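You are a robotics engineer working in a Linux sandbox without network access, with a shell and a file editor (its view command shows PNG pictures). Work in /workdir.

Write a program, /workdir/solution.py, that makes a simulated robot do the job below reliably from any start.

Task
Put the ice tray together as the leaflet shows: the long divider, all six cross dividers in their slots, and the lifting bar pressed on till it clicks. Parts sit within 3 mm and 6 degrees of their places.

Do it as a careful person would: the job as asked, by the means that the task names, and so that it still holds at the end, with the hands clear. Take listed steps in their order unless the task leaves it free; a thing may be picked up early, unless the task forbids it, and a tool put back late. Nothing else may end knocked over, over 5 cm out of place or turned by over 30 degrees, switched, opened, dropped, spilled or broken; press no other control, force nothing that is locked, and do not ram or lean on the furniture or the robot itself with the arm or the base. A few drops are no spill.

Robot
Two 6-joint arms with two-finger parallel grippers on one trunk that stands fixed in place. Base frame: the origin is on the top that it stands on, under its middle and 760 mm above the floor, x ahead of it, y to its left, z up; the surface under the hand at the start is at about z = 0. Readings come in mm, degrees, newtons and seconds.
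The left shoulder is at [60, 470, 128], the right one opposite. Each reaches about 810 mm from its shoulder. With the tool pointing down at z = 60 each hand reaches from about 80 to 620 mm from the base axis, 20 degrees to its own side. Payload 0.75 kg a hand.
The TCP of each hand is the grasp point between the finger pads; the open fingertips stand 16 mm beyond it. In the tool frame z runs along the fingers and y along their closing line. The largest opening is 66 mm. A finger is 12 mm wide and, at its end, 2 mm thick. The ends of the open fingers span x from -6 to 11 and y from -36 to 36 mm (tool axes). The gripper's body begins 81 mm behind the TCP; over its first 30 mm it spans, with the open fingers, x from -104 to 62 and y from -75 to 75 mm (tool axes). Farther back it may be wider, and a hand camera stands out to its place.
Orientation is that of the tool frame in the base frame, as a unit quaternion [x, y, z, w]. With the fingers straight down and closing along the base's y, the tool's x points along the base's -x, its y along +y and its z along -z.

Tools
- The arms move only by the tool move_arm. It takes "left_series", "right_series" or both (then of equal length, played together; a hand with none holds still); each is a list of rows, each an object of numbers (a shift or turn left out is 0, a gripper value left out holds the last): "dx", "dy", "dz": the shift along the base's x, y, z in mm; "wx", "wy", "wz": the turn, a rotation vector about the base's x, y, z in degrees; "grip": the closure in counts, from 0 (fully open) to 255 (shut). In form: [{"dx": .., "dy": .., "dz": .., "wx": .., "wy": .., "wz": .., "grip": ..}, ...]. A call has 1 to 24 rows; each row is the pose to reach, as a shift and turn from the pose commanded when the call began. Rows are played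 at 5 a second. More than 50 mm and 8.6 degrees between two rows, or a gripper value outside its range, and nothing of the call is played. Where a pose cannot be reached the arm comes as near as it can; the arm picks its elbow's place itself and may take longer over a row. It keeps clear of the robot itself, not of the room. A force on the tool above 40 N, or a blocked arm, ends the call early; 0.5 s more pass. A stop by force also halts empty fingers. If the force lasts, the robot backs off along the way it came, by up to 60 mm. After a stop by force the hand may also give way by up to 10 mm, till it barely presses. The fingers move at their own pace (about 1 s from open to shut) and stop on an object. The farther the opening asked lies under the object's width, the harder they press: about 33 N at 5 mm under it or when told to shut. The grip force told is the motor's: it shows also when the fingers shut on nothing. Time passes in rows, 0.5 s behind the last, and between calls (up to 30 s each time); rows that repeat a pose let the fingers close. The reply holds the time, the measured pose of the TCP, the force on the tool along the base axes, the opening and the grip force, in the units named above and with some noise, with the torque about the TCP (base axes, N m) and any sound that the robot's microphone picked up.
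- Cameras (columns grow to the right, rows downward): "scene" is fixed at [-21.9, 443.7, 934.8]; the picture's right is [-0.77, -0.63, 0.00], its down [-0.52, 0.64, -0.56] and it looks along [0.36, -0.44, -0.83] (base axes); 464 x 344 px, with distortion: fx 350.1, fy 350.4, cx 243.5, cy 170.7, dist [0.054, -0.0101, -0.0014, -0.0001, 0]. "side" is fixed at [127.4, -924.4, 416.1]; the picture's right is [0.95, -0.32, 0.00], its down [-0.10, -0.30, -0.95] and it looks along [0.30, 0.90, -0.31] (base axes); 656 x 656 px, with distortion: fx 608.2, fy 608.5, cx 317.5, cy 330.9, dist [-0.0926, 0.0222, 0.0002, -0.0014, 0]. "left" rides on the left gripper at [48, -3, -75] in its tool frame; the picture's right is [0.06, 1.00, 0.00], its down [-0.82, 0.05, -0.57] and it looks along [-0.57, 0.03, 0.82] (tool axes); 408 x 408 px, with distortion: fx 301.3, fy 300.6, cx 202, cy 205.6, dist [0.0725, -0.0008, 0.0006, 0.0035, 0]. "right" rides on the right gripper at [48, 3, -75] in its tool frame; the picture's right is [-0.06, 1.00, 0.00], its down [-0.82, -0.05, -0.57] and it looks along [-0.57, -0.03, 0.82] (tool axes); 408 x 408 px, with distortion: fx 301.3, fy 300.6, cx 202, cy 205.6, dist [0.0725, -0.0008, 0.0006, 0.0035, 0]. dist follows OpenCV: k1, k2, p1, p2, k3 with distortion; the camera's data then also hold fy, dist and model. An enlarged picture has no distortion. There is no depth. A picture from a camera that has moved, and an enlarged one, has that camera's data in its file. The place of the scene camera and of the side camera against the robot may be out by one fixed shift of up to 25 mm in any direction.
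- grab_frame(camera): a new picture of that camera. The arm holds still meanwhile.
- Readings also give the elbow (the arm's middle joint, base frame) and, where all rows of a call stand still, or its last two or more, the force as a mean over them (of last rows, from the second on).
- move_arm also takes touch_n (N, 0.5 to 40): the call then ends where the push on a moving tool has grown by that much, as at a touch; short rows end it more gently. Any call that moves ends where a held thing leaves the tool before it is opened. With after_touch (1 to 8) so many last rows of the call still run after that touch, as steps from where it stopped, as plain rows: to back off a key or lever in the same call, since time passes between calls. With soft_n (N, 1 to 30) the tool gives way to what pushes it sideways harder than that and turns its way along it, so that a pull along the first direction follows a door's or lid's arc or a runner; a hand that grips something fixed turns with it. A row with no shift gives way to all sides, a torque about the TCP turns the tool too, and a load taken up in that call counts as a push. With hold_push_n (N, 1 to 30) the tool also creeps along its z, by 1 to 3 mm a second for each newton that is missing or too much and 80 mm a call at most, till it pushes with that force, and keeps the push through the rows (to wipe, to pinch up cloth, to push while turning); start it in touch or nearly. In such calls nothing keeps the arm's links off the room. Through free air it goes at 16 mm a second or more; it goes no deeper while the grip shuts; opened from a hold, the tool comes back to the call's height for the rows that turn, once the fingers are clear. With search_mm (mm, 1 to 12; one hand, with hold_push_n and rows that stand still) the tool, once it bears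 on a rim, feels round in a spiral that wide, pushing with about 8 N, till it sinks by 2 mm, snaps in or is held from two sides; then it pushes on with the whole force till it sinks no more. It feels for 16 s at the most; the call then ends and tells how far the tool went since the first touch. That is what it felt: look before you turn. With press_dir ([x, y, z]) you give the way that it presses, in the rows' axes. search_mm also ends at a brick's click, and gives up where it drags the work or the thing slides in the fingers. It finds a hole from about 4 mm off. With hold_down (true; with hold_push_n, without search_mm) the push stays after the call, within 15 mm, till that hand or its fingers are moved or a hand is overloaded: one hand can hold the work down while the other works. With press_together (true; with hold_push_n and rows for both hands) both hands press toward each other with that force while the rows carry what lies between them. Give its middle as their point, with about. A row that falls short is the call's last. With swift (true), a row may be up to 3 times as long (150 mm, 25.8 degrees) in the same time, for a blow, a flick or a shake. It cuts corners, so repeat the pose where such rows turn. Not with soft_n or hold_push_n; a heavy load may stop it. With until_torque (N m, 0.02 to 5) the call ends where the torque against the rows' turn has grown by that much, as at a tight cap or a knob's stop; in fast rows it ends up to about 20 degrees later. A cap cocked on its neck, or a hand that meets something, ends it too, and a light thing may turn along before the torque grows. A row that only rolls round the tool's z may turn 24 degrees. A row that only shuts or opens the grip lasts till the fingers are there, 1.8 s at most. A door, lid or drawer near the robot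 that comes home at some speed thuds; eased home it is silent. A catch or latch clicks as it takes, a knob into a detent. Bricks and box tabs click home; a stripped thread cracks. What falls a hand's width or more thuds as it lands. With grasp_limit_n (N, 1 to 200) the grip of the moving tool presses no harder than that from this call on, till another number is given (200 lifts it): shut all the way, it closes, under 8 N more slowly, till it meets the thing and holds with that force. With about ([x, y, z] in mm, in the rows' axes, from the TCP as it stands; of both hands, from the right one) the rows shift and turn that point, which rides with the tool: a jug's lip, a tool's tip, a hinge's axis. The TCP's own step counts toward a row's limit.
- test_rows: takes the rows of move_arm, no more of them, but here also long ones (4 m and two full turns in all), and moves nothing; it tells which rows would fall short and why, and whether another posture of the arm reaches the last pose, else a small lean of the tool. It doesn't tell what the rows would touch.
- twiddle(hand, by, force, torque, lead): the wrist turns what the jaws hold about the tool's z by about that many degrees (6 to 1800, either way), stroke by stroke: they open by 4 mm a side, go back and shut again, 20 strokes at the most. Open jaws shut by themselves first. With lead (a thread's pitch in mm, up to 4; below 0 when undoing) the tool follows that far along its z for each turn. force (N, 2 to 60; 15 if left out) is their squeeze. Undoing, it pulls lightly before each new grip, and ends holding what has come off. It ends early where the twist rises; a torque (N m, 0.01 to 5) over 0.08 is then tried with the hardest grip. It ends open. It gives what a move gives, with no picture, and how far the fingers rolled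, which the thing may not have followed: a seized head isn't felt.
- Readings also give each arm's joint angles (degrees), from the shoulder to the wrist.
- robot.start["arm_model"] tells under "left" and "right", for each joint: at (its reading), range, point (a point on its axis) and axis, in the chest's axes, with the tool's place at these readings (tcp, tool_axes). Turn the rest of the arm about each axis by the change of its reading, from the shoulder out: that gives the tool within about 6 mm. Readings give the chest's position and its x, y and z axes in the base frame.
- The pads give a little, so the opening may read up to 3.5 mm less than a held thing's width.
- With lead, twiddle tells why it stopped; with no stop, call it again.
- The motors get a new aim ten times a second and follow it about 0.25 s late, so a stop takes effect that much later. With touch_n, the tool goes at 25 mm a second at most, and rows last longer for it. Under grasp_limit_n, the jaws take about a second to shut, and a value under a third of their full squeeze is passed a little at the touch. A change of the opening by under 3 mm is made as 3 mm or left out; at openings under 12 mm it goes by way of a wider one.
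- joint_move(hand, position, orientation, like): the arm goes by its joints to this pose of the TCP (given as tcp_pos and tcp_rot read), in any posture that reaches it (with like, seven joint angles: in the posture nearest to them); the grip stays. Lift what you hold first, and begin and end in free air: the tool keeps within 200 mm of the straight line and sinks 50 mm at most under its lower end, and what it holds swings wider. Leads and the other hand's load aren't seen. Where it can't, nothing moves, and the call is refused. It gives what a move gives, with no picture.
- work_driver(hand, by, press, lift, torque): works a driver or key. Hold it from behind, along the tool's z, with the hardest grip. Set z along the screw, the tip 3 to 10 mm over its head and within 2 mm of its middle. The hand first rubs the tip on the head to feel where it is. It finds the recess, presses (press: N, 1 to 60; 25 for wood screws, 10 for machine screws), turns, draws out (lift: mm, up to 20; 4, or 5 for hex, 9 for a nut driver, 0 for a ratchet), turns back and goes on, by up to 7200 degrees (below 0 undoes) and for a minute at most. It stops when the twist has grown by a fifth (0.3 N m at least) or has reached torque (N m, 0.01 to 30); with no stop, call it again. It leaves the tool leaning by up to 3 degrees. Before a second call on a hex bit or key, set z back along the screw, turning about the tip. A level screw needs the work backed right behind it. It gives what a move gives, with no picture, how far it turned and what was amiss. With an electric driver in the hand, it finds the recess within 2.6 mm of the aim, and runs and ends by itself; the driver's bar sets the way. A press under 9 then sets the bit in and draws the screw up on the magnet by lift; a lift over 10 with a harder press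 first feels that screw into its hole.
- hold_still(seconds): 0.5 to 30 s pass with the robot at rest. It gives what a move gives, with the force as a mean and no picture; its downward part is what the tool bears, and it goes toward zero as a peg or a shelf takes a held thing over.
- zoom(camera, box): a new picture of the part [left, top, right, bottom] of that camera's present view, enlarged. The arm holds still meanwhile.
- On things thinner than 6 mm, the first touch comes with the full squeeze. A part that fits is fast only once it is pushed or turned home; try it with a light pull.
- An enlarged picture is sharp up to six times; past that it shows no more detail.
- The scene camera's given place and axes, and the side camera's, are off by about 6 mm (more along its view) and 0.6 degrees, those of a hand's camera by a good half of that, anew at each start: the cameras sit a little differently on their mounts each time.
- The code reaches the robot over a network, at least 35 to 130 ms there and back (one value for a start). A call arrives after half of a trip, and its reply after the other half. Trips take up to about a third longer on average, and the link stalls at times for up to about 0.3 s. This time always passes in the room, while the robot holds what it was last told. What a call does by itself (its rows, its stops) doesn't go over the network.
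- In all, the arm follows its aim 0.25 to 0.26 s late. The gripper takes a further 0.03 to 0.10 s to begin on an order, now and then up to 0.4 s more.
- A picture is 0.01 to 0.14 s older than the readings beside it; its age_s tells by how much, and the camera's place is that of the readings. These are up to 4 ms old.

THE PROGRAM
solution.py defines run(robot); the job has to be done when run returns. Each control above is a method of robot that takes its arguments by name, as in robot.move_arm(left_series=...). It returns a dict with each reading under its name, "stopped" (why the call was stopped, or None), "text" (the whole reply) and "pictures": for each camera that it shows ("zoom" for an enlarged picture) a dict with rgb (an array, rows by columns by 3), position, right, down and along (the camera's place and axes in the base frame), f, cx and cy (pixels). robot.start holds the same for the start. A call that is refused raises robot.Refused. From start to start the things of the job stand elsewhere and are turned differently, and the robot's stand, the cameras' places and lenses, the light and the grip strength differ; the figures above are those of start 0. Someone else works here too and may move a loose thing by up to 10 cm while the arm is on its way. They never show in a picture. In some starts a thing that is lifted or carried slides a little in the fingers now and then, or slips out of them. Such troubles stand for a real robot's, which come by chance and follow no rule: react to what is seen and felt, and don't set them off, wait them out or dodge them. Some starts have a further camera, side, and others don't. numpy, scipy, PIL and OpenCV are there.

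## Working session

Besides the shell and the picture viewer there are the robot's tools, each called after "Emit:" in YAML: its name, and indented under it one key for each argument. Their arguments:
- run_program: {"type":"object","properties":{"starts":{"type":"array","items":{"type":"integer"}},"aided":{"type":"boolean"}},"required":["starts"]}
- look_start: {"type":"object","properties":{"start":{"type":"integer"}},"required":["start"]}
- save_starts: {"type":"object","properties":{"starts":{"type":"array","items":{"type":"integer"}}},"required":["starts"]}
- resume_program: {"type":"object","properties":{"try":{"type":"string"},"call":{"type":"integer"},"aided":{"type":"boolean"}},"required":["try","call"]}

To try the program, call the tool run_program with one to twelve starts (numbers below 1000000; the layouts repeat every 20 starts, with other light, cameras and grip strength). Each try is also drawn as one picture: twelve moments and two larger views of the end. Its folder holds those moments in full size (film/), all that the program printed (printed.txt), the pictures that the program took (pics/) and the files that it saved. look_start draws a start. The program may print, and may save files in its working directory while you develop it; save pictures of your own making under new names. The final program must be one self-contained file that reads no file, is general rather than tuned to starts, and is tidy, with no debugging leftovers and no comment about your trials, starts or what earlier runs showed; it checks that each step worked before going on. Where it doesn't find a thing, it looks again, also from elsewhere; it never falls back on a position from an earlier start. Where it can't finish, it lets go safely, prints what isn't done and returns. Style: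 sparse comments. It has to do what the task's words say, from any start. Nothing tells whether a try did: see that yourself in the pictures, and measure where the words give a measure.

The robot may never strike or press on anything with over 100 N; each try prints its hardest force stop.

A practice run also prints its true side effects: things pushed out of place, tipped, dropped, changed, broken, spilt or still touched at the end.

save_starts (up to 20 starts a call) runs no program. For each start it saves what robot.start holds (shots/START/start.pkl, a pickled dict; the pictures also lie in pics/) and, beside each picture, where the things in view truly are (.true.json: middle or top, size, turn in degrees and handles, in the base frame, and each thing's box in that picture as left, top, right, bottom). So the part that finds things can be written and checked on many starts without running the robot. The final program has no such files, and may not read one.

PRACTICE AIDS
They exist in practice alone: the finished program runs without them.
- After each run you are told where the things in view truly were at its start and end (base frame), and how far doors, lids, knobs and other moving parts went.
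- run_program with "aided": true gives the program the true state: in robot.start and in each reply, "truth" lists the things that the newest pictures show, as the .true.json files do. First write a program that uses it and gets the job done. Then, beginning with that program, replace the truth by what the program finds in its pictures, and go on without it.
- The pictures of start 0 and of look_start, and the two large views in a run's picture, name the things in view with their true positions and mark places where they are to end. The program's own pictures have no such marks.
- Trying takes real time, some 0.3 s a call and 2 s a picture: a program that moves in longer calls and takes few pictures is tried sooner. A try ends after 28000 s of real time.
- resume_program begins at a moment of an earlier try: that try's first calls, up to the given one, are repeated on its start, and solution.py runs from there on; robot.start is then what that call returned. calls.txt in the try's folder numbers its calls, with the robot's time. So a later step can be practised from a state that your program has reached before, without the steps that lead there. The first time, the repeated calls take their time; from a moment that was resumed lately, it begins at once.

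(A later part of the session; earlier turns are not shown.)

Emit:
run_program:
  starts: [130,131,132,133,134,135,136,137,138,139]
  aided: false

```text
start 130: the program ran to its end; ended at 671 s after 461 calls; force stops 0; side effects: none; picture: runs/041_start130/film.png
truly, at the start (base frame, mm): ice tray middle [350.0, -46.0, 18.0], turned -25.0 degrees; long divider middle [333.0, -359.0, 31.0], turned -90.0 degrees; cross divider middle [296.0, 336.0, 34.0], turned 1.0 degrees; cross divider middle [297.0, 298.0, 34.0], turned 1.0 degrees; cross divider middle [297.0, 260.0, 34.0], turned 1.0 degrees; cross divider middle [298.0, 222.0, 34.0], turned 1.0 degrees; cross divider middle [299.0, 184.0, 34.0], turned 1.0 degrees; cross divider middle [299.0, 146.0, 34.0], turned 1.0 degrees; lifting bar middle [306.0, -348.0, 22.0], turned -89.0 degrees; divider rack middle [298.0, 241.0, 11.0], turned -89.0 degrees; coffee mill crank middle [650.0, -14.0, 237.0], turned to 0.0 degrees (shut 0.0, open 360.0); nutcracker middle [527.0, 412.0, 29.0], turned -90.0 degrees; nutcracker lever middle [667.0, 412.0, 200.0], turned to 100.0 degrees (shut 0.0, open 100.0); drying board middle [302.0, -359.0, 11.0], turned -90.0 degrees; crisper box middle [475.0, 556.0, 86.0], turned -90.0 degrees; ice tray leaflet middle [619.0, -335.0, 133.0], turned -95.0 degrees
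truly, at the end (base frame, mm): ice tray middle [347.0, -47.0, 18.0], turned -25.0 degrees; long divider middle [348.0, -47.0, 25.0], turned 155.0 degrees; cross divider middle [424.0, -83.0, 28.0], turned 65.0 degrees; cross divider middle [393.0, -68.0, 28.0], turned 65.0 degrees; cross divider middle [363.0, -54.0, 28.0], turned -115.0 degrees; cross divider middle [332.0, -39.0, 28.0], turned -115.0 degrees; cross divider middle [301.0, -25.0, 28.0], turned -115.0 degrees; cross divider middle [270.0, -10.0, 28.0], turned -115.0 degrees; lifting bar middle [347.0, -47.0, 50.0], turned -25.0 degrees; divider rack middle [298.0, 239.0, 11.0], turned -89.0 degrees; drying board middle [302.0, -359.0, 11.0], turned -90.0 degrees; ice tray leaflet middle [619.0, -335.0, 133.0], turned -95.0 degrees; coffee mill crank middle [650.0, -14.0, 237.0], turned to 0.0 degrees (shut 0.0, open 360.0); nutcracker middle [527.0, 412.0, 29.0], turned -90.0 degrees
truly, parts that move: coffee mill crank turns from 0 (shut) to 360 (open) degrees: 0 at the start, 0 to 0 on the way, 0 at the end; nutcracker lever turns from 0 (shut) to 100 (open) degrees: 100 at the start, 100 to 100 on the way, 100 at the end
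The ice tray is assembled.

start 131: the program ran to its end; ended at 692 s after 468 calls; force stops 0; side effects: none; picture: runs/041_start131/film.png
truly, at the start (base frame, mm): ice tray middle [327.0, 18.0, 18.0], turned -23.0 degrees; long divider middle [328.0, -332.0, 31.0], turned -90.0 degrees; cross divider middle [293.0, 350.0, 34.0], turned 2.0 degrees; cross divider middle [295.0, 312.0, 34.0], turned 2.0 degrees; cross divider middle [296.0, 275.0, 34.0], turned 2.0 degrees; cross divider middle [297.0, 237.0, 34.0], turned 2.0 degrees; cross divider middle [298.0, 199.0, 34.0], turned 2.0 degrees; cross divider middle [299.0, 161.0, 34.0], turned 2.0 degrees; lifting bar middle [282.0, -388.0, 28.0], turned -95.0 degrees; divider rack middle [296.0, 256.0, 11.0], turned -88.0 degrees; coffee mill crank middle [650.0, -14.0, 237.0], turned to 0.0 degrees (shut 0.0, open 360.0); drying board middle [298.0, -332.0, 11.0], turned -90.0 degrees; nutcracker lever middle [667.0, 412.0, 200.0], turned to 100.0 degrees (shut 0.0, open 100.0); nutcracker middle [527.0, 412.0, 29.0], turned -90.0 degrees; crisper box middle [475.0, 556.0, 86.0], turned -90.0 degrees
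truly, at the end (base frame, mm): ice tray middle [328.0, 12.0, 18.0], turned -23.0 degrees; long divider middle [329.0, 12.0, 25.0], turned -23.0 degrees; cross divider middle [250.0, 45.0, 28.0], turned 67.0 degrees; cross divider middle [282.0, 32.0, 28.0], turned 67.0 degrees; cross divider middle [313.0, 19.0, 28.0], turned 67.0 degrees; cross divider middle [344.0, 5.0, 28.0], turned -113.0 degrees; cross divider middle [376.0, -8.0, 28.0], turned -113.0 degrees; cross divider middle [407.0, -21.0, 28.0], turned -113.0 degrees; lifting bar middle [329.0, 12.0, 50.0], turned -23.0 degrees; divider rack middle [296.0, 262.0, 11.0], turned -89.0 degrees; drying board middle [295.0, -332.0, 11.0], turned -90.0 degrees; ice tray leaflet middle [648.0, -358.0, 133.0], turned -91.0 degrees; coffee mill crank middle [650.0, -14.0, 237.0], turned to 0.0 degrees (shut 0.0, open 360.0); crisper box middle [475.0, 556.0, 86.0], turned -90.0 degrees; nutcracker middle [527.0, 412.0, 29.0], turned -90.0 degrees
truly, parts that move: coffee mill crank turns from 0 (shut) to 360 (open) degrees: 0 at the start, 0 to 0 on the way, 0 at the end; nutcracker lever turns from 0 (shut) to 100 (open) degrees: 100 at the start, 100 to 100 on the way, 100 at the end
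The ice tray is assembled.

start 132: the program ran to its end; ended at 726 s after 441 calls; force stops 0; side effects: none; picture: runs/041_start132/film.png
truly, at the start (base frame, mm): ice tray middle [320.0, -33.0, 18.0], turned 71.0 degrees; long divider middle [338.0, -310.0, 31.0], turned -90.0 degrees; cross divider middle [296.0, 356.0, 34.0], turned 2.0 degrees; cross divider middle [297.0, 318.0, 34.0], turned 2.0 degrees; cross divider middle [298.0, 280.0, 34.0], turned 2.0 degrees; cross divider middle [299.0, 242.0, 34.0], turned 2.0 degrees; cross divider middle [300.0, 204.0, 34.0], turned 2.0 degrees; cross divider middle [300.0, 166.0, 34.0], turned 2.0 degrees; lifting bar middle [250.0, -381.0, 16.0], turned -87.0 degrees; divider rack middle [298.0, 261.0, 11.0], turned -88.0 degrees; drying board middle [308.0, -310.0, 11.0], turned -90.0 degrees; coffee mill crank middle [650.0, -14.0, 237.0], turned to 0.0 degrees (shut 0.0, open 360.0); ice tray leaflet middle [623.0, -285.0, 133.0], turned -94.0 degrees; nutcracker lever middle [667.0, 412.0, 200.0], turned to 100.0 degrees (shut 0.0, open 100.0); crisper box middle [475.0, 556.0, 86.0], turned -90.0 degrees; nutcracker middle [527.0, 412.0, 29.0], turned -90.0 degrees
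truly, at the end (base frame, mm): ice tray middle [317.0, -26.0, 18.0], turned 72.0 degrees; long divider middle [317.0, -26.0, 25.0], turned -108.0 degrees; cross divider middle [343.0, 54.0, 28.0], turned 162.0 degrees; cross divider middle [333.0, 22.0, 28.0], turned 162.0 degrees; cross divider middle [322.0, -10.0, 28.0], turned 162.0 degrees; cross divider middle [311.0, -42.0, 28.0], turned -18.0 degrees; cross divider middle [301.0, -75.0, 28.0], turned -18.0 degrees; cross divider middle [290.0, -107.0, 28.0], turned -18.0 degrees; lifting bar middle [317.0, -26.0, 50.0], turned -108.0 degrees; drying board middle [308.0, -310.0, 11.0], turned -90.0 degrees; divider rack middle [298.0, 256.0, 11.0], turned -89.0 degrees; ice tray leaflet middle [623.0, -285.0, 133.0], turned -94.0 degrees; coffee mill crank middle [650.0, -14.0, 237.0], turned to 0.0 degrees (shut 0.0, open 360.0)
truly, parts that move: coffee mill crank turns from 0 (shut) to 360 (open) degrees: 0 at the start, 0 to 0 on the way, 0 at the end; nutcracker lever turns from 0 (shut) to 100 (open) degrees: 100 at the start, 100 to 100 on the way, 100 at the end
The ice tray is assembled.

start 133: the program ran to its end; ended at 629 s after 418 calls; force stops 0; side effects: none; picture: runs/041_start133/film.png
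truly, at the start (base frame, mm): ice tray middle [333.0, -20.0, 18.0], turned -11.0 degrees; long divider middle [338.0, -310.0, 31.0], turned -90.0 degrees; cross divider middle [308.0, 345.0, 34.0], turned 2.0 degrees; cross divider middle [309.0, 307.0, 34.0], turned 2.0 degrees; cross divider middle [310.0, 269.0, 34.0], turned 2.0 degrees; cross divider middle [311.0, 231.0, 34.0], turned 2.0 degrees; cross divider middle [312.0, 193.0, 34.0], turned 2.0 degrees; cross divider middle [313.0, 155.0, 34.0], turned 2.0 degrees; lifting bar middle [377.0, -364.0, 13.0], turned 90.0 degrees; divider rack middle [310.0, 250.0, 11.0], turned -88.0 degrees; drying board middle [308.0, -310.0, 11.0], turned -90.0 degrees; coffee mill crank middle [650.0, -14.0, 237.0], turned to 0.0 degrees (shut 0.0, open 360.0); nutcracker middle [527.0, 412.0, 29.0], turned -90.0 degrees; nutcracker lever middle [667.0, 412.0, 200.0], turned to 100.0 degrees (shut 0.0, open 100.0); crisper box middle [475.0, 556.0, 86.0], turned -90.0 degrees
truly, at the end (base frame, mm): ice tray middle [335.0, -23.0, 18.0], turned -10.0 degrees; long divider middle [335.0, -22.0, 25.0], turned 170.0 degrees; cross divider middle [419.0, -38.0, 28.0], turned 79.0 degrees; cross divider middle [385.0, -32.0, 28.0], turned 79.0 degrees; cross divider middle [352.0, -26.0, 28.0], turned -100.0 degrees; cross divider middle [318.0, -20.0, 28.0], turned -100.0 degrees; cross divider middle [285.0, -13.0, 28.0], turned -100.0 degrees; cross divider middle [251.0, -7.0, 28.0], turned -100.0 degrees; lifting bar middle [335.0, -22.0, 50.0], turned 170.0 degrees; divider rack middle [310.0, 251.0, 11.0], turned -88.0 degrees; drying board middle [308.0, -310.0, 11.0], turned -90.0 degrees
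truly, parts that move: coffee mill crank turns from 0 (shut) to 360 (open) degrees: 0 at the start, 0 to 0 on the way, 0 at the end; nutcracker lever turns from 0 (shut) to 100 (open) degrees: 100 at the start, 100 to 100 on the way, 100 at the end
The ice tray is assembled.

start 134: the program ran to its end; ended at 655 s after 444 calls; force stops 0; side effects: none; picture: runs/041_start134/film.png
truly, at the start (base frame, mm): ice tray middle [334.0, 9.0, 18.0], turned 157.0 degrees; long divider middle [338.0, -310.0, 31.0], turned -90.0 degrees; cross divider middle [298.0, 339.0, 34.0], turned 2.0 degrees; cross divider middle [300.0, 301.0, 34.0], turned 2.0 degrees; cross divider middle [302.0, 263.0, 34.0], turned 2.0 degrees; cross divider middle [303.0, 225.0, 34.0], turned 2.0 degrees; cross divider middle [305.0, 187.0, 34.0], turned 2.0 degrees; cross divider middle [306.0, 149.0, 34.0], turned 2.0 degrees; lifting bar middle [263.0, -359.0, 28.0], turned 102.0 degrees; coffee mill crank middle [650.0, -14.0, 237.0], turned to 0.0 degrees (shut 0.0, open 360.0); drying board middle [308.0, -310.0, 11.0], turned -90.0 degrees; divider rack middle [302.0, 244.0, 11.0], turned -88.0 degrees; nutcracker lever middle [667.0, 412.0, 200.0], turned to 100.0 degrees (shut 0.0, open 100.0); ice tray leaflet middle [630.0, -336.0, 133.0], turned -83.0 degrees; crisper box middle [475.0, 556.0, 86.0], turned -90.0 degrees; nutcracker middle [527.0, 412.0, 29.0], turned -90.0 degrees
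truly, at the end (base frame, mm): ice tray middle [339.0, 7.0, 18.0], turned 157.0 degrees; long divider middle [339.0, 8.0, 25.0], turned -23.0 degrees; cross divider middle [260.0, 40.0, 28.0], turned 67.0 degrees; cross divider middle [292.0, 27.0, 28.0], turned 67.0 degrees; cross divider middle [323.0, 14.0, 28.0], turned -113.0 degrees; cross divider middle [355.0, 1.0, 28.0], turned -113.0 degrees; cross divider middle [386.0, -12.0, 28.0], turned -113.0 degrees; cross divider middle [417.0, -25.0, 28.0], turned -113.0 degrees; lifting bar middle [339.0, 8.0, 50.0], turned 157.0 degrees; divider rack middle [302.0, 245.0, 11.0], turned -88.0 degrees; drying board middle [309.0, -310.0, 11.0], turned -90.0 degrees; ice tray leaflet middle [630.0, -336.0, 133.0], turned -83.0 degrees; coffee mill crank middle [650.0, -14.0, 237.0], turned to 0.0 degrees (shut 0.0, open 360.0); nutcracker middle [527.0, 412.0, 29.0], turned -90.0 degrees; crisper box middle [475.0, 556.0, 86.0], turned -90.0 degrees; nutcracker lever middle [667.0, 412.0, 200.0], turned to 100.0 degrees (shut 0.0, open 100.0)
truly, parts that move: coffee mill crank turns from 0 (shut) to 360 (open) degrees: 0 at the start, 0 to 0 on the way, 0 at the end; nutcracker lever turns from 0 (shut) to 100 (open) degrees: 100 at the start, 100 to 100 on the way, 100 at the end
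The ice tray is assembled.

start 135: the program ran to its end; ended at 599 s after 405 calls; force stops 0; side effects: none; picture: runs/041_start135/film.png
truly, at the start (base frame, mm): ice tray middle [333.0, -2.0, 18.0], turned -25.0 degrees; long divider middle [335.0, -315.0, 31.0], turned -91.0 degrees; cross divider middle [306.0, 339.0, 34.0], turned 3.0 degrees; cross divider middle [309.0, 302.0, 34.0], turned 3.0 degrees; cross divider middle [311.0, 264.0, 34.0], turned 3.0 degrees; cross divider middle [313.0, 226.0, 34.0], turned 3.0 degrees; cross divider middle [315.0, 188.0, 34.0], turned 3.0 degrees; cross divider middle [317.0, 150.0, 34.0], turned 3.0 degrees; lifting bar middle [275.0, -314.0, 34.0], turned -91.0 degrees; divider rack middle [312.0, 245.0, 11.0], turned -87.0 degrees; coffee mill crank middle [650.0, -14.0, 237.0], turned to 0.0 degrees (shut 0.0, open 360.0); drying board middle [305.0, -314.0, 11.0], turned -91.0 degrees; ice tray leaflet middle [621.0, -333.0, 133.0], turned -79.0 degrees; nutcracker lever middle [667.0, 412.0, 200.0], turned to 100.0 degrees (shut 0.0, open 100.0); nutcracker middle [527.0, 412.0, 29.0], turned -90.0 degrees
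truly, at the end (base frame, mm): ice tray middle [347.0, -6.0, 18.0], turned -24.0 degrees; long divider middle [346.0, -6.0, 25.0], turned -24.0 degrees; cross divider middle [269.0, 30.0, 28.0], turned 65.0 degrees; cross divider middle [300.0, 16.0, 28.0], turned 65.0 degrees; cross divider middle [331.0, 1.0, 28.0], turned -115.0 degrees; cross divider middle [362.0, -13.0, 28.0], turned -114.0 degrees; cross divider middle [393.0, -27.0, 28.0], turned -114.0 degrees; cross divider middle [424.0, -41.0, 28.0], turned -114.0 degrees; lifting bar middle [346.0, -6.0, 50.0], turned -24.0 degrees; divider rack middle [312.0, 253.0, 11.0], turned -86.0 degrees; drying board middle [307.0, -314.0, 11.0], turned -91.0 degrees; ice tray leaflet middle [621.0, -333.0, 133.0], turned -79.0 degrees; coffee mill crank middle [650.0, -14.0, 237.0], turned to 0.0 degrees (shut 0.0, open 360.0); nutcracker middle [527.0, 412.0, 29.0], turned -90.0 degrees; crisper box middle [475.0, 556.0, 86.0], turned -90.0 degrees; nutcracker lever middle [667.0, 412.0, 200.0], turned to 100.0 degrees (shut 0.0, open 100.0)
truly, parts that move: coffee mill crank turns from 0 (shut) to 360 (open) degrees: 0 at the start, 0 to 0 on the way, 0 at the end; nutcracker lever turns from 0 (shut) to 100 (open) degrees: 100 at the start, 100 to 100 on the way, 100 at the end
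The ice tray is assembled.

start 136: the program ran to its end; ended at 767 s after 535 calls; force stops 0; side effects: none; picture: runs/041_start136/film.png
truly, at the start (base frame, mm): ice tray middle [337.0, -15.0, 18.0], turned 173.0 degrees; long divider middle [329.0, -288.0, 31.0], turned -94.0 degrees; cross divider middle [310.0, 352.0, 34.0], turned 2.0 degrees; cross divider middle [311.0, 314.0, 34.0], turned 2.0 degrees; cross divider middle [313.0, 276.0, 34.0], turned 2.0 degrees; cross divider middle [314.0, 238.0, 34.0], turned 2.0 degrees; cross divider middle [315.0, 200.0, 34.0], turned 2.0 degrees; cross divider middle [317.0, 162.0, 34.0], turned 2.0 degrees; lifting bar middle [300.0, -300.0, 16.0], turned -94.0 degrees; divider rack middle [313.0, 257.0, 11.0], turned -88.0 degrees; coffee mill crank middle [650.0, -14.0, 237.0], turned to 0.0 degrees (shut 0.0, open 360.0); nutcracker middle [527.0, 412.0, 29.0], turned -90.0 degrees; nutcracker lever middle [667.0, 412.0, 200.0], turned to 100.0 degrees (shut 0.0, open 100.0); crisper box middle [475.0, 556.0, 86.0], turned -90.0 degrees; drying board middle [299.0, -286.0, 11.0], turned -94.0 degrees; ice tray leaflet middle [623.0, -322.0, 133.0], turned -87.0 degrees
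truly, at the end (base frame, mm): ice tray middle [339.0, -21.0, 18.0], turned 172.0 degrees; long divider middle [339.0, -21.0, 25.0], turned -8.0 degrees; cross divider middle [255.0, -10.0, 28.0], turned 82.0 degrees; cross divider middle [289.0, -14.0, 28.0], turned 82.0 degrees; cross divider middle [323.0, -19.0, 28.0], turned -98.0 degrees; cross divider middle [356.0, -23.0, 28.0], turned -98.0 degrees; cross divider middle [390.0, -28.0, 28.0], turned -98.0 degrees; cross divider middle [424.0, -32.0, 28.0], turned -98.0 degrees; lifting bar middle [339.0, -21.0, 50.0], turned 172.0 degrees; divider rack middle [313.0, 258.0, 11.0], turned -88.0 degrees; drying board middle [298.0, -286.0, 11.0], turned -94.0 degrees
truly, parts that move: coffee mill crank turns from 0 (shut) to 360 (open) degrees: 0 at the start, 0 to 0 on the way, 0 at the end; nutcracker lever turns from 0 (shut) to 100 (open) degrees: 100 at the start, 100 to 100 on the way, 100 at the end
Trying again: the lifting bar is not where it was.
The ice tray is assembled.

start 137: the program ran to its end; ended at 199 s after 81 calls; force stops 0; side effects: none; picture: runs/041_start137/film.png
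truly, at the start (base frame, mm): ice tray middle [341.0, -11.0, 18.0], turned 87.0 degrees; long divider middle [329.0, -310.0, 31.0], turned -88.0 degrees; cross divider middle [308.0, 355.0, 34.0], turned 0.0 degrees; cross divider middle [308.0, 317.0, 34.0], turned 0.0 degrees; cross divider middle [308.0, 279.0, 34.0], turned 0.0 degrees; cross divider middle [308.0, 241.0, 34.0], turned 0.0 degrees; cross divider middle [308.0, 203.0, 34.0], turned 0.0 degrees; cross divider middle [308.0, 165.0, 34.0], turned 0.0 degrees; lifting bar middle [269.0, -312.0, 34.0], turned -88.0 degrees; divider rack middle [308.0, 260.0, 11.0], turned -90.0 degrees; coffee mill crank middle [650.0, -14.0, 237.0], turned to 0.0 degrees (shut 0.0, open 360.0); drying board middle [299.0, -311.0, 11.0], turned -88.0 degrees; ice tray leaflet middle [624.0, -281.0, 133.0], turned -98.0 degrees; nutcracker lever middle [667.0, 412.0, 200.0], turned to 100.0 degrees (shut 0.0, open 100.0); nutcracker middle [527.0, 412.0, 29.0], turned -90.0 degrees; crisper box middle [475.0, 556.0, 86.0], turned -90.0 degrees
truly, at the end (base frame, mm): ice tray middle [341.0, -11.0, 18.0], turned 87.0 degrees; long divider middle [329.0, -310.0, 31.0], turned -88.0 degrees; cross divider middle [308.0, 355.0, 34.0], turned 0.0 degrees; cross divider middle [308.0, 317.0, 34.0], turned 0.0 degrees; cross divider middle [308.0, 279.0, 34.0], turned 0.0 degrees; cross divider middle [308.0, 241.0, 34.0], turned 0.0 degrees; cross divider middle [308.0, 203.0, 34.0], turned 0.0 degrees; cross divider middle [308.0, 165.0, 34.0], turned 0.0 degrees; lifting bar middle [269.0, -312.0, 34.0], turned -88.0 degrees; divider rack middle [308.0, 260.0, 11.0], turned -90.0 degrees; drying board middle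 [299.0, -311.0, 11.0], turned -88.0 degrees
truly, parts that move: coffee mill crank turns from 0 (shut) to 360 (open) degrees: 0 at the start, 0 to 0 on the way, 0 at the end; nutcracker lever turns from 0 (shut) to 100 (open) degrees: 100 at the start, 100 to 100 on the way, 100 at the end
Trying again: the left arm fell short.
Trying again: the left arm was stopped in row 1 (left hand): the arm was blocked (hand on the other arm); the commanded pose is now the measured one.
Trying again: the right arm was stopped in row 11 (right hand): the arm was blocked (hand on the other arm); the commanded pose is now the measured one.
Could not assemble the tray: the right arm was stopped in row 9 (right hand): the arm was blocked; the commanded pose is now the measured one.
Trying again: the right arm was stopped in row 9 (right hand): the arm was blocked (hand on the other arm); the commanded pose is now the measured one.
Not done: long divider, cross divider 1, cross divider 2, cross divider 3, cross divider 4, cross divider 5, cross divider 6, lifting bar.

start 138: the program ran to its end; ended at 698 s after 473 calls; force stops 0; side effects: none; picture: runs/041_start138/film.png
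truly, at the start (base frame, mm): ice tray middle [316.0, 0.0, 18.0], turned -90.0 degrees; long divider middle [331.0, -293.0, 31.0], turned -90.0 degrees; cross divider middle [308.0, 355.0, 34.0], turned 0.0 degrees; cross divider middle [308.0, 317.0, 34.0], turned 0.0 degrees; cross divider middle [308.0, 279.0, 34.0], turned 0.0 degrees; cross divider middle [308.0, 241.0, 34.0], turned 0.0 degrees; cross divider middle [308.0, 203.0, 34.0], turned 0.0 degrees; cross divider middle [308.0, 165.0, 34.0], turned 0.0 degrees; lifting bar middle [224.0, -285.0, 12.0], turned -95.0 degrees; coffee mill crank middle [650.0, -14.0, 237.0], turned to 0.0 degrees (shut 0.0, open 360.0); divider rack middle [308.0, 260.0, 11.0], turned -90.0 degrees; drying board middle [301.0, -293.0, 11.0], turned -90.0 degrees; ice tray leaflet middle [664.0, -276.0, 133.0], turned -89.0 degrees
truly, at the end (base frame, mm): ice tray middle [305.0, 1.0, 18.0], turned -90.0 degrees; long divider middle [305.0, 0.0, 25.0], turned -90.0 degrees; cross divider middle [305.0, 86.0, 28.0], turned -180.0 degrees; cross divider middle [305.0, 52.0, 28.0], turned -180.0 degrees; cross divider middle [305.0, 17.0, 28.0], turned 0.0 degrees; cross divider middle [305.0, -17.0, 28.0], turned 0.0 degrees; cross divider middle [306.0, -50.0, 28.0], turned 0.0 degrees; cross divider middle [306.0, -84.0, 28.0], turned 0.0 degrees; lifting bar middle [305.0, 0.0, 50.0], turned -90.0 degrees; divider rack middle [308.0, 263.0, 11.0], turned -90.0 degrees; drying board middle [301.0, -293.0, 11.0], turned -90.0 degrees
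truly, parts that move: coffee mill crank turns from 0 (shut) to 360 (open) degrees: 0 at the start, 0 to 0 on the way, 0 at the end; nutcracker lever turns from 0 (shut) to 100 (open) degrees: 100 at the start, 100 to 100 on the way, 100 at the end
The ice tray is assembled.

start 139: the program ran to its end; ended at 710 s after 503 calls; force stops 0; side effects: none; picture: runs/041_start139/film.png
truly, at the start (base frame, mm): ice tray middle [291.0, -47.0, 18.0], turned 17.0 degrees; long divider middle [288.0, -310.0, 31.0], turned -90.0 degrees; cross divider middle [236.0, 325.0, 34.0], turned 7.0 degrees; cross divider middle [241.0, 287.0, 34.0], turned 7.0 degrees; cross divider middle [245.0, 249.0, 34.0], turned 7.0 degrees; cross divider middle [250.0, 212.0, 34.0], turned 7.0 degrees; cross divider middle [254.0, 174.0, 34.0], turned 7.0 degrees; cross divider middle [259.0, 136.0, 34.0], turned 7.0 degrees; lifting bar middle [188.0, -371.0, 12.0], turned -90.0 degrees; divider rack middle [247.0, 230.0, 11.0], turned -83.0 degrees; coffee mill crank middle [600.0, -14.0, 237.0], turned to 0.0 degrees (shut 0.0, open 360.0); drying board middle [258.0, -310.0, 11.0], turned -90.0 degrees; nutcracker lever middle [617.0, 412.0, 200.0], turned to 100.0 degrees (shut 0.0, open 100.0); ice tray leaflet middle [583.0, -310.0, 133.0], turned -82.0 degrees; nutcracker middle [477.0, 412.0, 29.0], turned -90.0 degrees
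truly, at the end (base frame, mm): ice tray middle [271.0, -34.0, 18.0], turned 23.0 degrees; long divider middle [271.0, -34.0, 25.0], turned -157.0 degrees; cross divider middle [350.0, -1.0, 28.0], turned 113.0 degrees; cross divider middle [318.0, -14.0, 28.0], turned 113.0 degrees; cross divider middle [287.0, -27.0, 28.0], turned 113.0 degrees; cross divider middle [256.0, -41.0, 28.0], turned -67.0 degrees; cross divider middle [224.0, -54.0, 28.0], turned -67.0 degrees; cross divider middle [193.0, -67.0, 28.0], turned -67.0 degrees; lifting bar middle [271.0, -34.0, 50.0], turned -157.0 degrees; drying board middle [257.0, -310.0, 11.0], turned -90.0 degrees; divider rack middle [248.0, 226.0, 11.0], turned -84.0 degrees; coffee mill crank middle [600.0, -14.0, 237.0], turned to 0.0 degrees (shut 0.0, open 360.0); nutcracker lever middle [617.0, 412.0, 200.0], turned to 100.0 degrees (shut 0.0, open 100.0); nutcracker middle [477.0, 412.0, 29.0], turned -90.0 degrees; ice tray leaflet middle [583.0, -310.0, 133.0], turned -82.0 degrees
truly, parts that move: coffee mill crank turns from 0 (shut) to 360 (open) degrees: 0 at the start, 0 to 0 on the way, 0 at the end; nutcracker lever turns from 0 (shut) to 100 (open) degrees: 100 at the start, 100 to 100 on the way, 100 at the end
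The ice tray is assembled.
```

View /workdir/runs/041_start137/film.png

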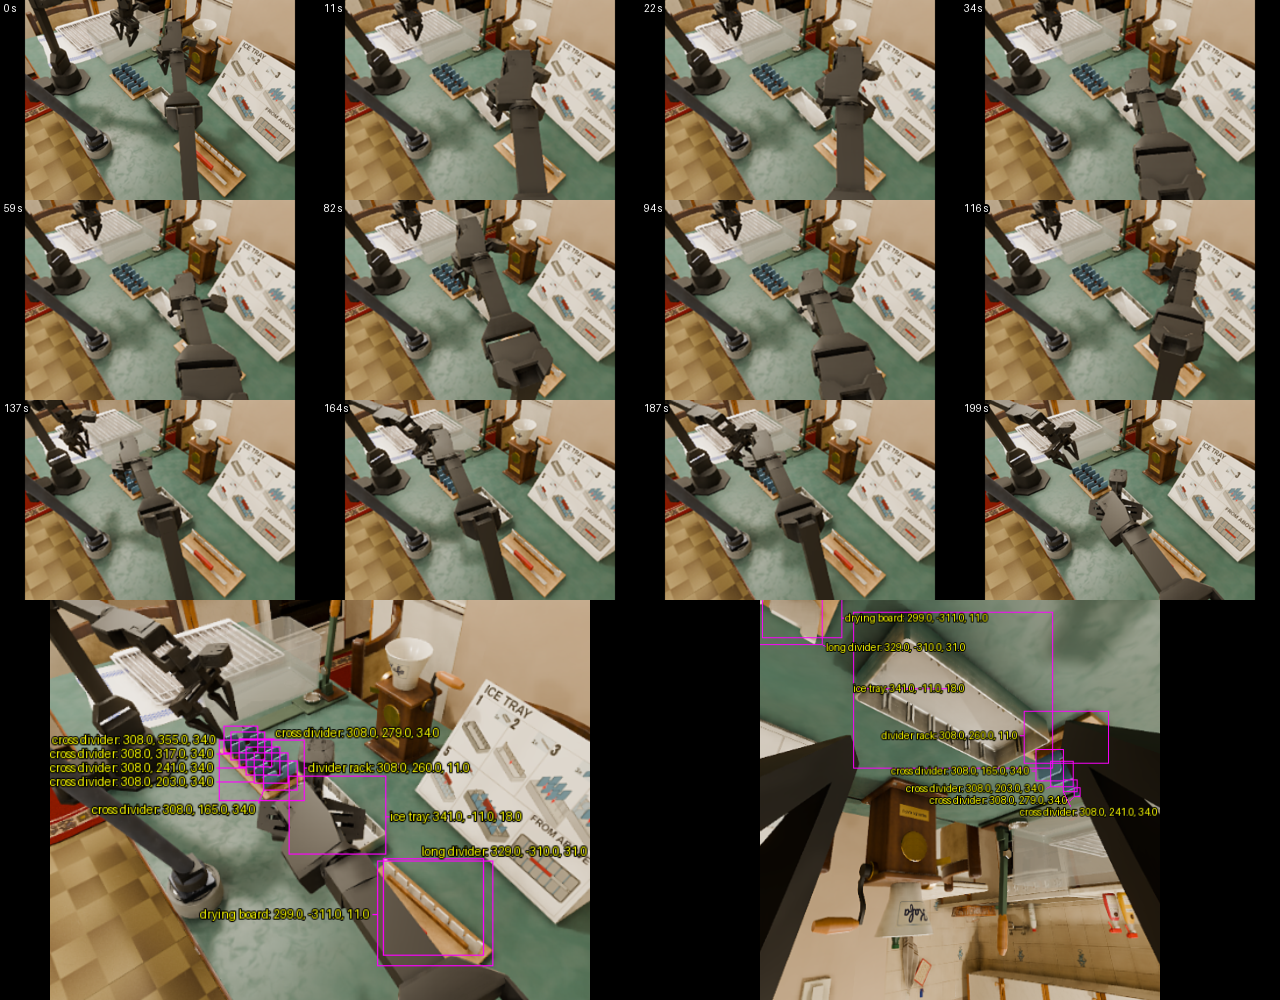

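```bash
cd /workdir; cat runs/041_start137/calls.txt | cut -c1-150 | paste - - - | column -t | head -40; ls runs/041_start137/pics | grep png; cat build.py; sed -n 120,260p src/z_debug.py
```

```text
000_left.png
000_right.png
000_scene.png
000_side.png
002_zoom.png
004_zoom.png
008_zoom.png
011_zoom.png
016_zoom.png
020_zoom.png
023_zoom.png
027_zoom.png
031_zoom.png
035_zoom.png
039_zoom.png
042_zoom.png
046_zoom.png
049_zoom.png
053_zoom.png
057_zoom.png
059_zoom.png
063_zoom.png
066_zoom.png
068_zoom.png
072_zoom.png
075_zoom.png
079_zoom.png
081_zoom.png
import sys,glob
mode=sys.argv[1] if len(sys.argv)>1 else 'debug'
parts=[open(f).read().rstrip('\n')+'\n' for f in sorted(glob.glob('/workdir/src/[a-y]_*.py'))]
s='\n\n'.join(parts)
if mode!='final':
    s+="\nINJECT = %r"%(sys.argv[2] if len(sys.argv)>2 else None)+"\nPICS = %s\nTRACE = %r\n"%(mode=='debug',['survey','pick','insert','hand_over','press','find','locate','recover','set_down','slide_tray','release','review','withdraw','press_on_top'])+open('/workdir/src/z_debug.py').read()
else:
    s=''.join(l for l in s.splitlines(True) if not l.strip().startswith('log('))
open('/workdir/solution.py','w').write(s)
compile(s,'solution.py','exec'); print(len(s.splitlines()),'lines')

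    def g(self, *a, **k):
        log(">", name, *[getattr(x, "name", None) or getattr(x, "side", "") for x in a])
        return f(self, *a, **k)
    setattr(cls, name, g)


for _n in TRACE:
    if hasattr(Job, _n):
        traced(Job, _n)
_insert, _pick = Job.insert, Job.pick


def insert(self, part):
    if _state["plan"].get(part.name, [None])[0] == "drop":
        self.watch_from(self.other(self.holder(part)))
        _state["drop"], _state["wide"] = _state["plan"].pop(part.name)[1], part is self.bar
    if _state["plan"].get(part.name, [None])[0] == "tray":
        shove(self.tray, _state["plan"].pop(part.name)[1])
    return _insert(self, part)


def shove(thing, move):
    log("INJECT shove", thing.name, move)
    thing.T = thing.T @ flat(*move) if INJECT == "alias" else pose((move[0], move[1], 0)) @ thing.T @ flat(0, 0, move[2])


def pick(self, part):
    if _state["plan"].get(part.name, [None])[0] == "source":
        shove(part.parent or part, _state["plan"].pop(part.name)[1])
    return _pick(self, part)


Job.insert, Job.pick = insert, pick
_lift, _draw = Job.lift, Job.draw_out


def lift(self, part):
    _state["lifting"] = True
    try:
        return _lift(self, part)
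    finally:
        _state["lifting"] = False


def draw_out(self, part):
    _draw(self, part)
    if _state.get("lifting") and _state["plan"].get(part.name, [None])[0] == "lift":
        _state["drop"], _state["wide"] = _state["plan"].pop(part.name)[1], part is self.bar


Job.lift, Job.draw_out = lift, draw_out
if INJECT == "top":
    _press = Job.press
    Job.press = lambda self, arm: None if self.held(arm) else _press(self, arm)
_run = run


def run(robot):
    rng = np.random.default_rng(int(np.asarray(robot.start["pictures"]["scene"]["rgb"]).sum()))
    names = ["long divider", f"cross divider {rng.integers(1, 4)}", f"cross divider {rng.integers(4, 7)}", "lifting bar"]
    _state["plan"] = {}
    if INJECT == "drop":
        _state["plan"] = {n: ("drop", rng.uniform(0.1, 1)) for n in names}
    if INJECT == "lift":
        names = [["long divider", "lifting bar"][rng.integers(2)]] + [f"cross divider {k + 1}" for k in rng.permutation(6)[:3]]
        _state["plan"] = {n: ("lift", rng.uniform(0.3, 1)) for n in names}
    if INJECT == "shove":
        for n in names:
            a, r = rng.uniform(0, 6.28), rng.uniform(15, 100)
            _state["plan"][n] = (rng.choice(["tray", "source"]), np.array([r * np.cos(a), r * np.sin(a), rng.uniform(-15, 15)]))
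    if INJECT == "alias":
        for n in names:
            where = rng.choice(["tray", "source"])
            _state["plan"][n] = (where, np.array([rng.choice([-2, -1, 1, 2]) * 36 + rng.normal(0, 4), rng.uniform(-40, 40), rng.uniform(-8, 8)]))
    log("plan", _state["plan"])
    try:
        _run(Spy(robot))
    except Exception:
        log(traceback.format_exc())
        print(traceback.format_exc()[-600:])
    job = _state["job"]
    for n in (job.tray, job.rack, job.board):
        log(n.name, n.world()[:3, 3], round(heading(n.world()[:3, 0]), 1))
    for a in (job.left, job.right):
        log(a.side, "offsets", a.tool.offsets)
    log("cpu", time.process_time())
    pickle.dump(_dump, open("dump.pkl", "wb"))bash: column: command not found
```

```bash
cd /workdir && cp -r src old/src_041 && python3 build.py nopics && paste - - - - < runs/041_start137/calls.txt
```

```text
2001 lines
1 0.9 s joint_move	2 0.9 s zoom	3 2.0 s joint_move	4 2.1 s zoom
5 6.0 s move_arm	6 6.7 s move_arm	7 6.8 s zoom	8 10.2 s move_arm
9 10.9 s move_arm	10 11.0 s zoom	11 16.3 s move_arm	12 17.1 s move_arm
13 17.2 s zoom	14 21.3 s move_arm	15 22.1 s move_arm	16 22.1 s zoom
17 27.9 s move_arm	18 27.9 s zoom	19 34.3 s move_arm	20 35.6 s move_arm
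21 35.7 s zoom	22 50.9 s move_arm	23 52.3 s move_arm	24 52.4 s zoom
25 58.6 s move_arm	26 59.9 s move_arm	27 60.0 s zoom	28 74.3 s move_arm
29 75.1 s move_arm	30 75.2 s zoom	31 78.0 s move_arm	32 78.8 s move_arm
33 78.8 s zoom	34 81.7 s move_arm	35 82.5 s move_arm	36 82.5 s zoom
37 88.4 s move_arm	38 88.5 s zoom	39 94.5 s move_arm	40 95.8 s move_arm
41 95.9 s zoom	42 105.8 s move_arm	43 106.6 s move_arm	44 106.6 s zoom
45 109.7 s move_arm	46 109.8 s zoom	47 115.6 s move_arm	48 116.9 s move_arm
49 117.0 s zoom	50 125.7 s move_arm	51 125.7 s zoom	52 128.3 s move_arm
53 128.4 s zoom	54 136.7 s move_arm	55 137.4 s move_arm	56 137.5 s zoom
57 142.9 s move_arm	58 143.6 s move_arm	59 143.7 s zoom	60 150.6 s move_arm
61 151.5 s move_arm	62 151.6 s zoom	63 156.1 s move_arm	64 156.1 s zoom
65 164.3 s move_arm	66 165.1 s move_arm	67 167.8 s move_arm	68 168.6 s joint_move
69 170.0 s move_arm	70 172.7 s move_arm	71 175.4 s move_arm	72 177.4 s move_arm
73 179.8 s move_arm	74 182.6 s move_arm	75 184.6 s move_arm	76 187.0 s move_arm
77 189.8 s move_arm	78 191.8 s move_arm	79 195.0 s move_arm	80 195.8 s joint_move
81 198.6 s move_arm			
```

Emit:
run_program:
  starts: [137]

```text
start 137: the program ran to its end; ended at 767 s after 481 calls; force stops 0; side effects: none; picture: runs/042_start137/film.png
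truly, at the start (base frame, mm): ice tray middle [341.0, -11.0, 18.0], turned 87.0 degrees; long divider middle [329.0, -310.0, 31.0], turned -88.0 degrees; cross divider middle [308.0, 355.0, 34.0], turned 0.0 degrees; cross divider middle [308.0, 317.0, 34.0], turned 0.0 degrees; cross divider middle [308.0, 279.0, 34.0], turned 0.0 degrees; cross divider middle [308.0, 241.0, 34.0], turned 0.0 degrees; cross divider middle [308.0, 203.0, 34.0], turned 0.0 degrees; cross divider middle [308.0, 165.0, 34.0], turned 0.0 degrees; lifting bar middle [269.0, -312.0, 34.0], turned -88.0 degrees; divider rack middle [308.0, 260.0, 11.0], turned -90.0 degrees; coffee mill crank middle [650.0, -14.0, 237.0], turned to 0.0 degrees (shut 0.0, open 360.0); drying board middle [299.0, -311.0, 11.0], turned -88.0 degrees; ice tray leaflet middle [624.0, -281.0, 133.0], turned -98.0 degrees; nutcracker lever middle [667.0, 412.0, 200.0], turned to 100.0 degrees (shut 0.0, open 100.0); nutcracker middle [527.0, 412.0, 29.0], turned -90.0 degrees; crisper box middle [475.0, 556.0, 86.0], turned -90.0 degrees
truly, at the end (base frame, mm): ice tray middle [342.0, -12.0, 18.0], turned 86.0 degrees; long divider middle [342.0, -12.0, 25.0], turned -94.0 degrees; cross divider middle [347.0, 72.0, 28.0], turned 176.0 degrees; cross divider middle [345.0, 38.0, 28.0], turned 177.0 degrees; cross divider middle [343.0, 5.0, 28.0], turned 176.0 degrees; cross divider middle [341.0, -30.0, 28.0], turned -4.0 degrees; cross divider middle [339.0, -63.0, 28.0], turned -4.0 degrees; cross divider middle [337.0, -97.0, 28.0], turned -4.0 degrees; lifting bar middle [342.0, -12.0, 50.0], turned -94.0 degrees; divider rack middle [308.0, 257.0, 11.0], turned -90.0 degrees; drying board middle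 [307.0, -311.0, 11.0], turned -89.0 degrees
truly, parts that move: coffee mill crank turns from 0 (shut) to 360 (open) degrees: 0 at the start, 0 to 0 on the way, 0 at the end; nutcracker lever turns from 0 (shut) to 100 (open) degrees: 100 at the start, 100 to 100 on the way, 100 at the end
The ice tray is assembled.
```

```bash
cd /workdir && grep -v '^\[.*\] m[0-9]' runs/042_start137/log.txt | head -24 | cut -c1-200; grep -v '^\[.*\] m[0-9]' runs/042_start137/log.txt | grep -A25 "> review" | head -40 | cut -c1-200; python3 - <<'EOF'
import cv2,glob,numpy as np
fs=sorted(glob.glob('/workdir/runs/041_start137/pics/*_zoom.png'))[2:18]
ims=[cv2.resize(cv2.imread(f),(380,380)) for f in fs]
for im,f in zip(ims,fs): cv2.putText(im,f.split('/')[-1][:3],(5,20),0,.7,(0,255,255),2)
cv2.imwrite('/tmp/m.png',np.vstack([np.hstack(ims[k:k+4]) for k in range(0,8,4)]))
EOF
```

```text
[  0   0.0] plan {}
[  0   0.0] > survey
[  4   1.9] > find board 
[  7   6.7] > find rack 
[ 10  10.4] > find tray 
[ 13  15.7] > locate lifting bar
[ 21  33.3] inspect [0.43, 0.36, 0.54, 0.43, 0.32, 0.32, 0.53, 0.55, 0.34] (array([ 277.4, -320.1,   12.5]), array([-0.6,  0.3, 10. ]))
[ 27  55.6] inspect [0.55, 0.36, 0.57, 0.44, 0.32, 0.43, 0.55, 0.49, 0.43] (array([ 283.7, -319. ,   14.7]), array([-3.2,  0.4,  9.5]))
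[ 35  80.8] inspect [0.72, 0.39, 0.73, 0.41, 0.39, 0.36, 0.73, 0.73, 0.37] (array([ 277. , -319.3,   15.6]), array([-0.3,  0. , 10. ]))
[ 37  92.7] > slide_tray 
[ 53 115.7] gap 2.6 3
[ 54 119.1] behind [-0.9 -1.3 -0. ] [-1.2 -3.9 -0.5]
[ 60 126.8] > pick long divider
[ 60 126.8] grasp long divider (-9.7, 'right', 0, False, array([-3.2,  0. , 33. ])) (-9.4, 'right', 0, False, array([ 3.2,  0. , 33. ]))
[ 70 140.0] at grasp [-0.2 -0.2  0.4  0.2  0.1 -0.3]
[ 72 141.9] gap 1.8 3.0
[ 75 144.7] in hand [-1.3  0.1 -0.4  0.1  1.  -0. ]
[ 75 144.7] > insert long divider
[ 81 153.8] error [ 0.2  0.4 54.2  0.1  0.   0.5] [-0.8  0.2  0.2  0.1  0.8  0. ]
[ 89 161.3] error [ 0.5 -0.7 38.5  0.2 -0.1 -0.1] [-0.9  0.2 -0.1  0.1  0.9  0. ]
[ 93 169.6] error [-0.3 -0.3 20.1 -0.4  1.4  0.2] [-1.2  0.   0.2 -0.2  2.  -0.1]
[ 96 173.2] error [-0.4  0.2 -0.5 -0.   0.2  0.1] [-1.6 -0.  -0.1 -0.4  2.3 -0.3]
[ 96 173.2] > release long divider
[101 179.4] seated (True, array([-0.5, -0. , -0.4,  0.4,  0.2,  0. ]))
[382 558.5] > review
[388 565.3] seated (True, array([-0.2,  0.3,  0.1,  1.2,  0.2, -0. ])) (True, array([ 0.3, -0.2, -0.2,  0.2,  0.4, -0.2])) (True, array([ 0.2, -0.4,  0. , -0. ,  0.3, -0.3])) (True, array([ 0.2, -0.1,
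[388 565.3] > locate lifting bar
[396 591.5] inspect [0.6, 0.44, 0.57, 0.49, 0.36, 0.42, 0.5, 0.58, 0.42] (array([ 271. , -311.5,   15.2]), array([-0.1, -0.1, 10. ]))
[402 614.4] inspect [0.56, 0.4, 0.65, 0.08, 0.38, 0.46, 0.61, 0.62, 0.46] (array([ 282.3, -312.4,   17.7]), array([-3.4, -0. ,  9.4]))
[402 614.4] > pick lifting bar
[402 614.4] grasp lifting bar (-2.4, 'right', 0, False, array([ 3.2,  0. , 35. ])) (-1.4, 'right', 0, False, array([-3.2,  0. , 35. ]))
[414 641.1] at grasp [-0.5  0.4 -1.6 -0.1  0.2 -0.1]
[416 643.1] gap 10.9 12.0
[419 645.8] in hand [-1.   0.6 -1.9  1.4 -0.1 -0.5]
[419 645.8] > insert lifting bar
[424 652.7] error [-0.4  1.4 43.6 -1.7  0.2  0. ] [-2.8  0.6  1.8  0.9  0.7 -0.5]
[431 661.1] error [-0.9 -0.  25.4 -0.5  0.2 -0.2] [-3.5  0.4  1.2  0.5  1.  -0.5]
[434 669.2] error [ 0.1 -0.3 13.  -0.1 -0.1 -0.1] [-4.1  0.3  1.1  0.2  1.  -0.5]
[437 677.1] error [ 0.3  1.7  2.4  0.3 -0.7 -0.2] [-4.6  0.2  1.3  0.   1.3 -0.5]
[440 682.0] error [ 0.4  1.   0.8  0.5 -0.3 -0.3] [-4.6  0.1  1.  -0.1  1.3 -0.5]
[440 682.0] > press right
[441 688.1] FORCE right [-3.  -2.6 19.2] [260.6 -42.8  67.6]
[441 688.1] press 10 [-3.  -2.6 19.2] 1.6 
[442 689.0] FORCE right [-4.1 -3.5 21.4] [261.3 -41.3  67.4]
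[442 689.0] press 15 [-4.1 -3.5 21.4] 1.8 
[443 690.0] FORCE right [-3.3 -5.1 26.4] [261.8 -40.2  66.3]
[443 690.0] SOUND heard: snap
[443 690.0] press 20 [-3.3 -5.1 26.4] 2.9 snap
[444 691.2] > release lifting bar
[449 694.7] seated (True, array([-0.3,  0.2,  0.2, -1.9, -0.2,  0.1]))
[449 694.7] > review
[455 705.6] seated (True, array([-0. ,  0.3,  0.5,  1.3,  0.6,  0.3])) (True, array([ 0.7, -0.3, -0.1,  0.5,  0.4, -0.1])) (True, array([ 0.7, -0.5,  0.1,  0.2,  0.3, -0.2])) (True, array([ 0.4, -0.2,
[456 705.6] > slide_tray 
[468 739.2] gap 2.6 3
[469 742.2] behind [0.9 1.4 0. ] [-3.1 -6.5 -1.8]
[475 751.6] > withdraw
[481 766.5] tray [341.9 -10.3   0. ] 87.1
[481 766.5] rack [303.1 259.7  -0. ] 90.7
[481 766.5] board [ 305.1 -309.5    0.3] -88.2
[481 766.5] left offsets [-1.  -0.  -0.1  1.2  2.2  2.7]
[481 766.5] right offsets [ 0.1  0.7 -0.6  0.7  0.  -4.5]
[481 766.5] cpu 245.875879429
```

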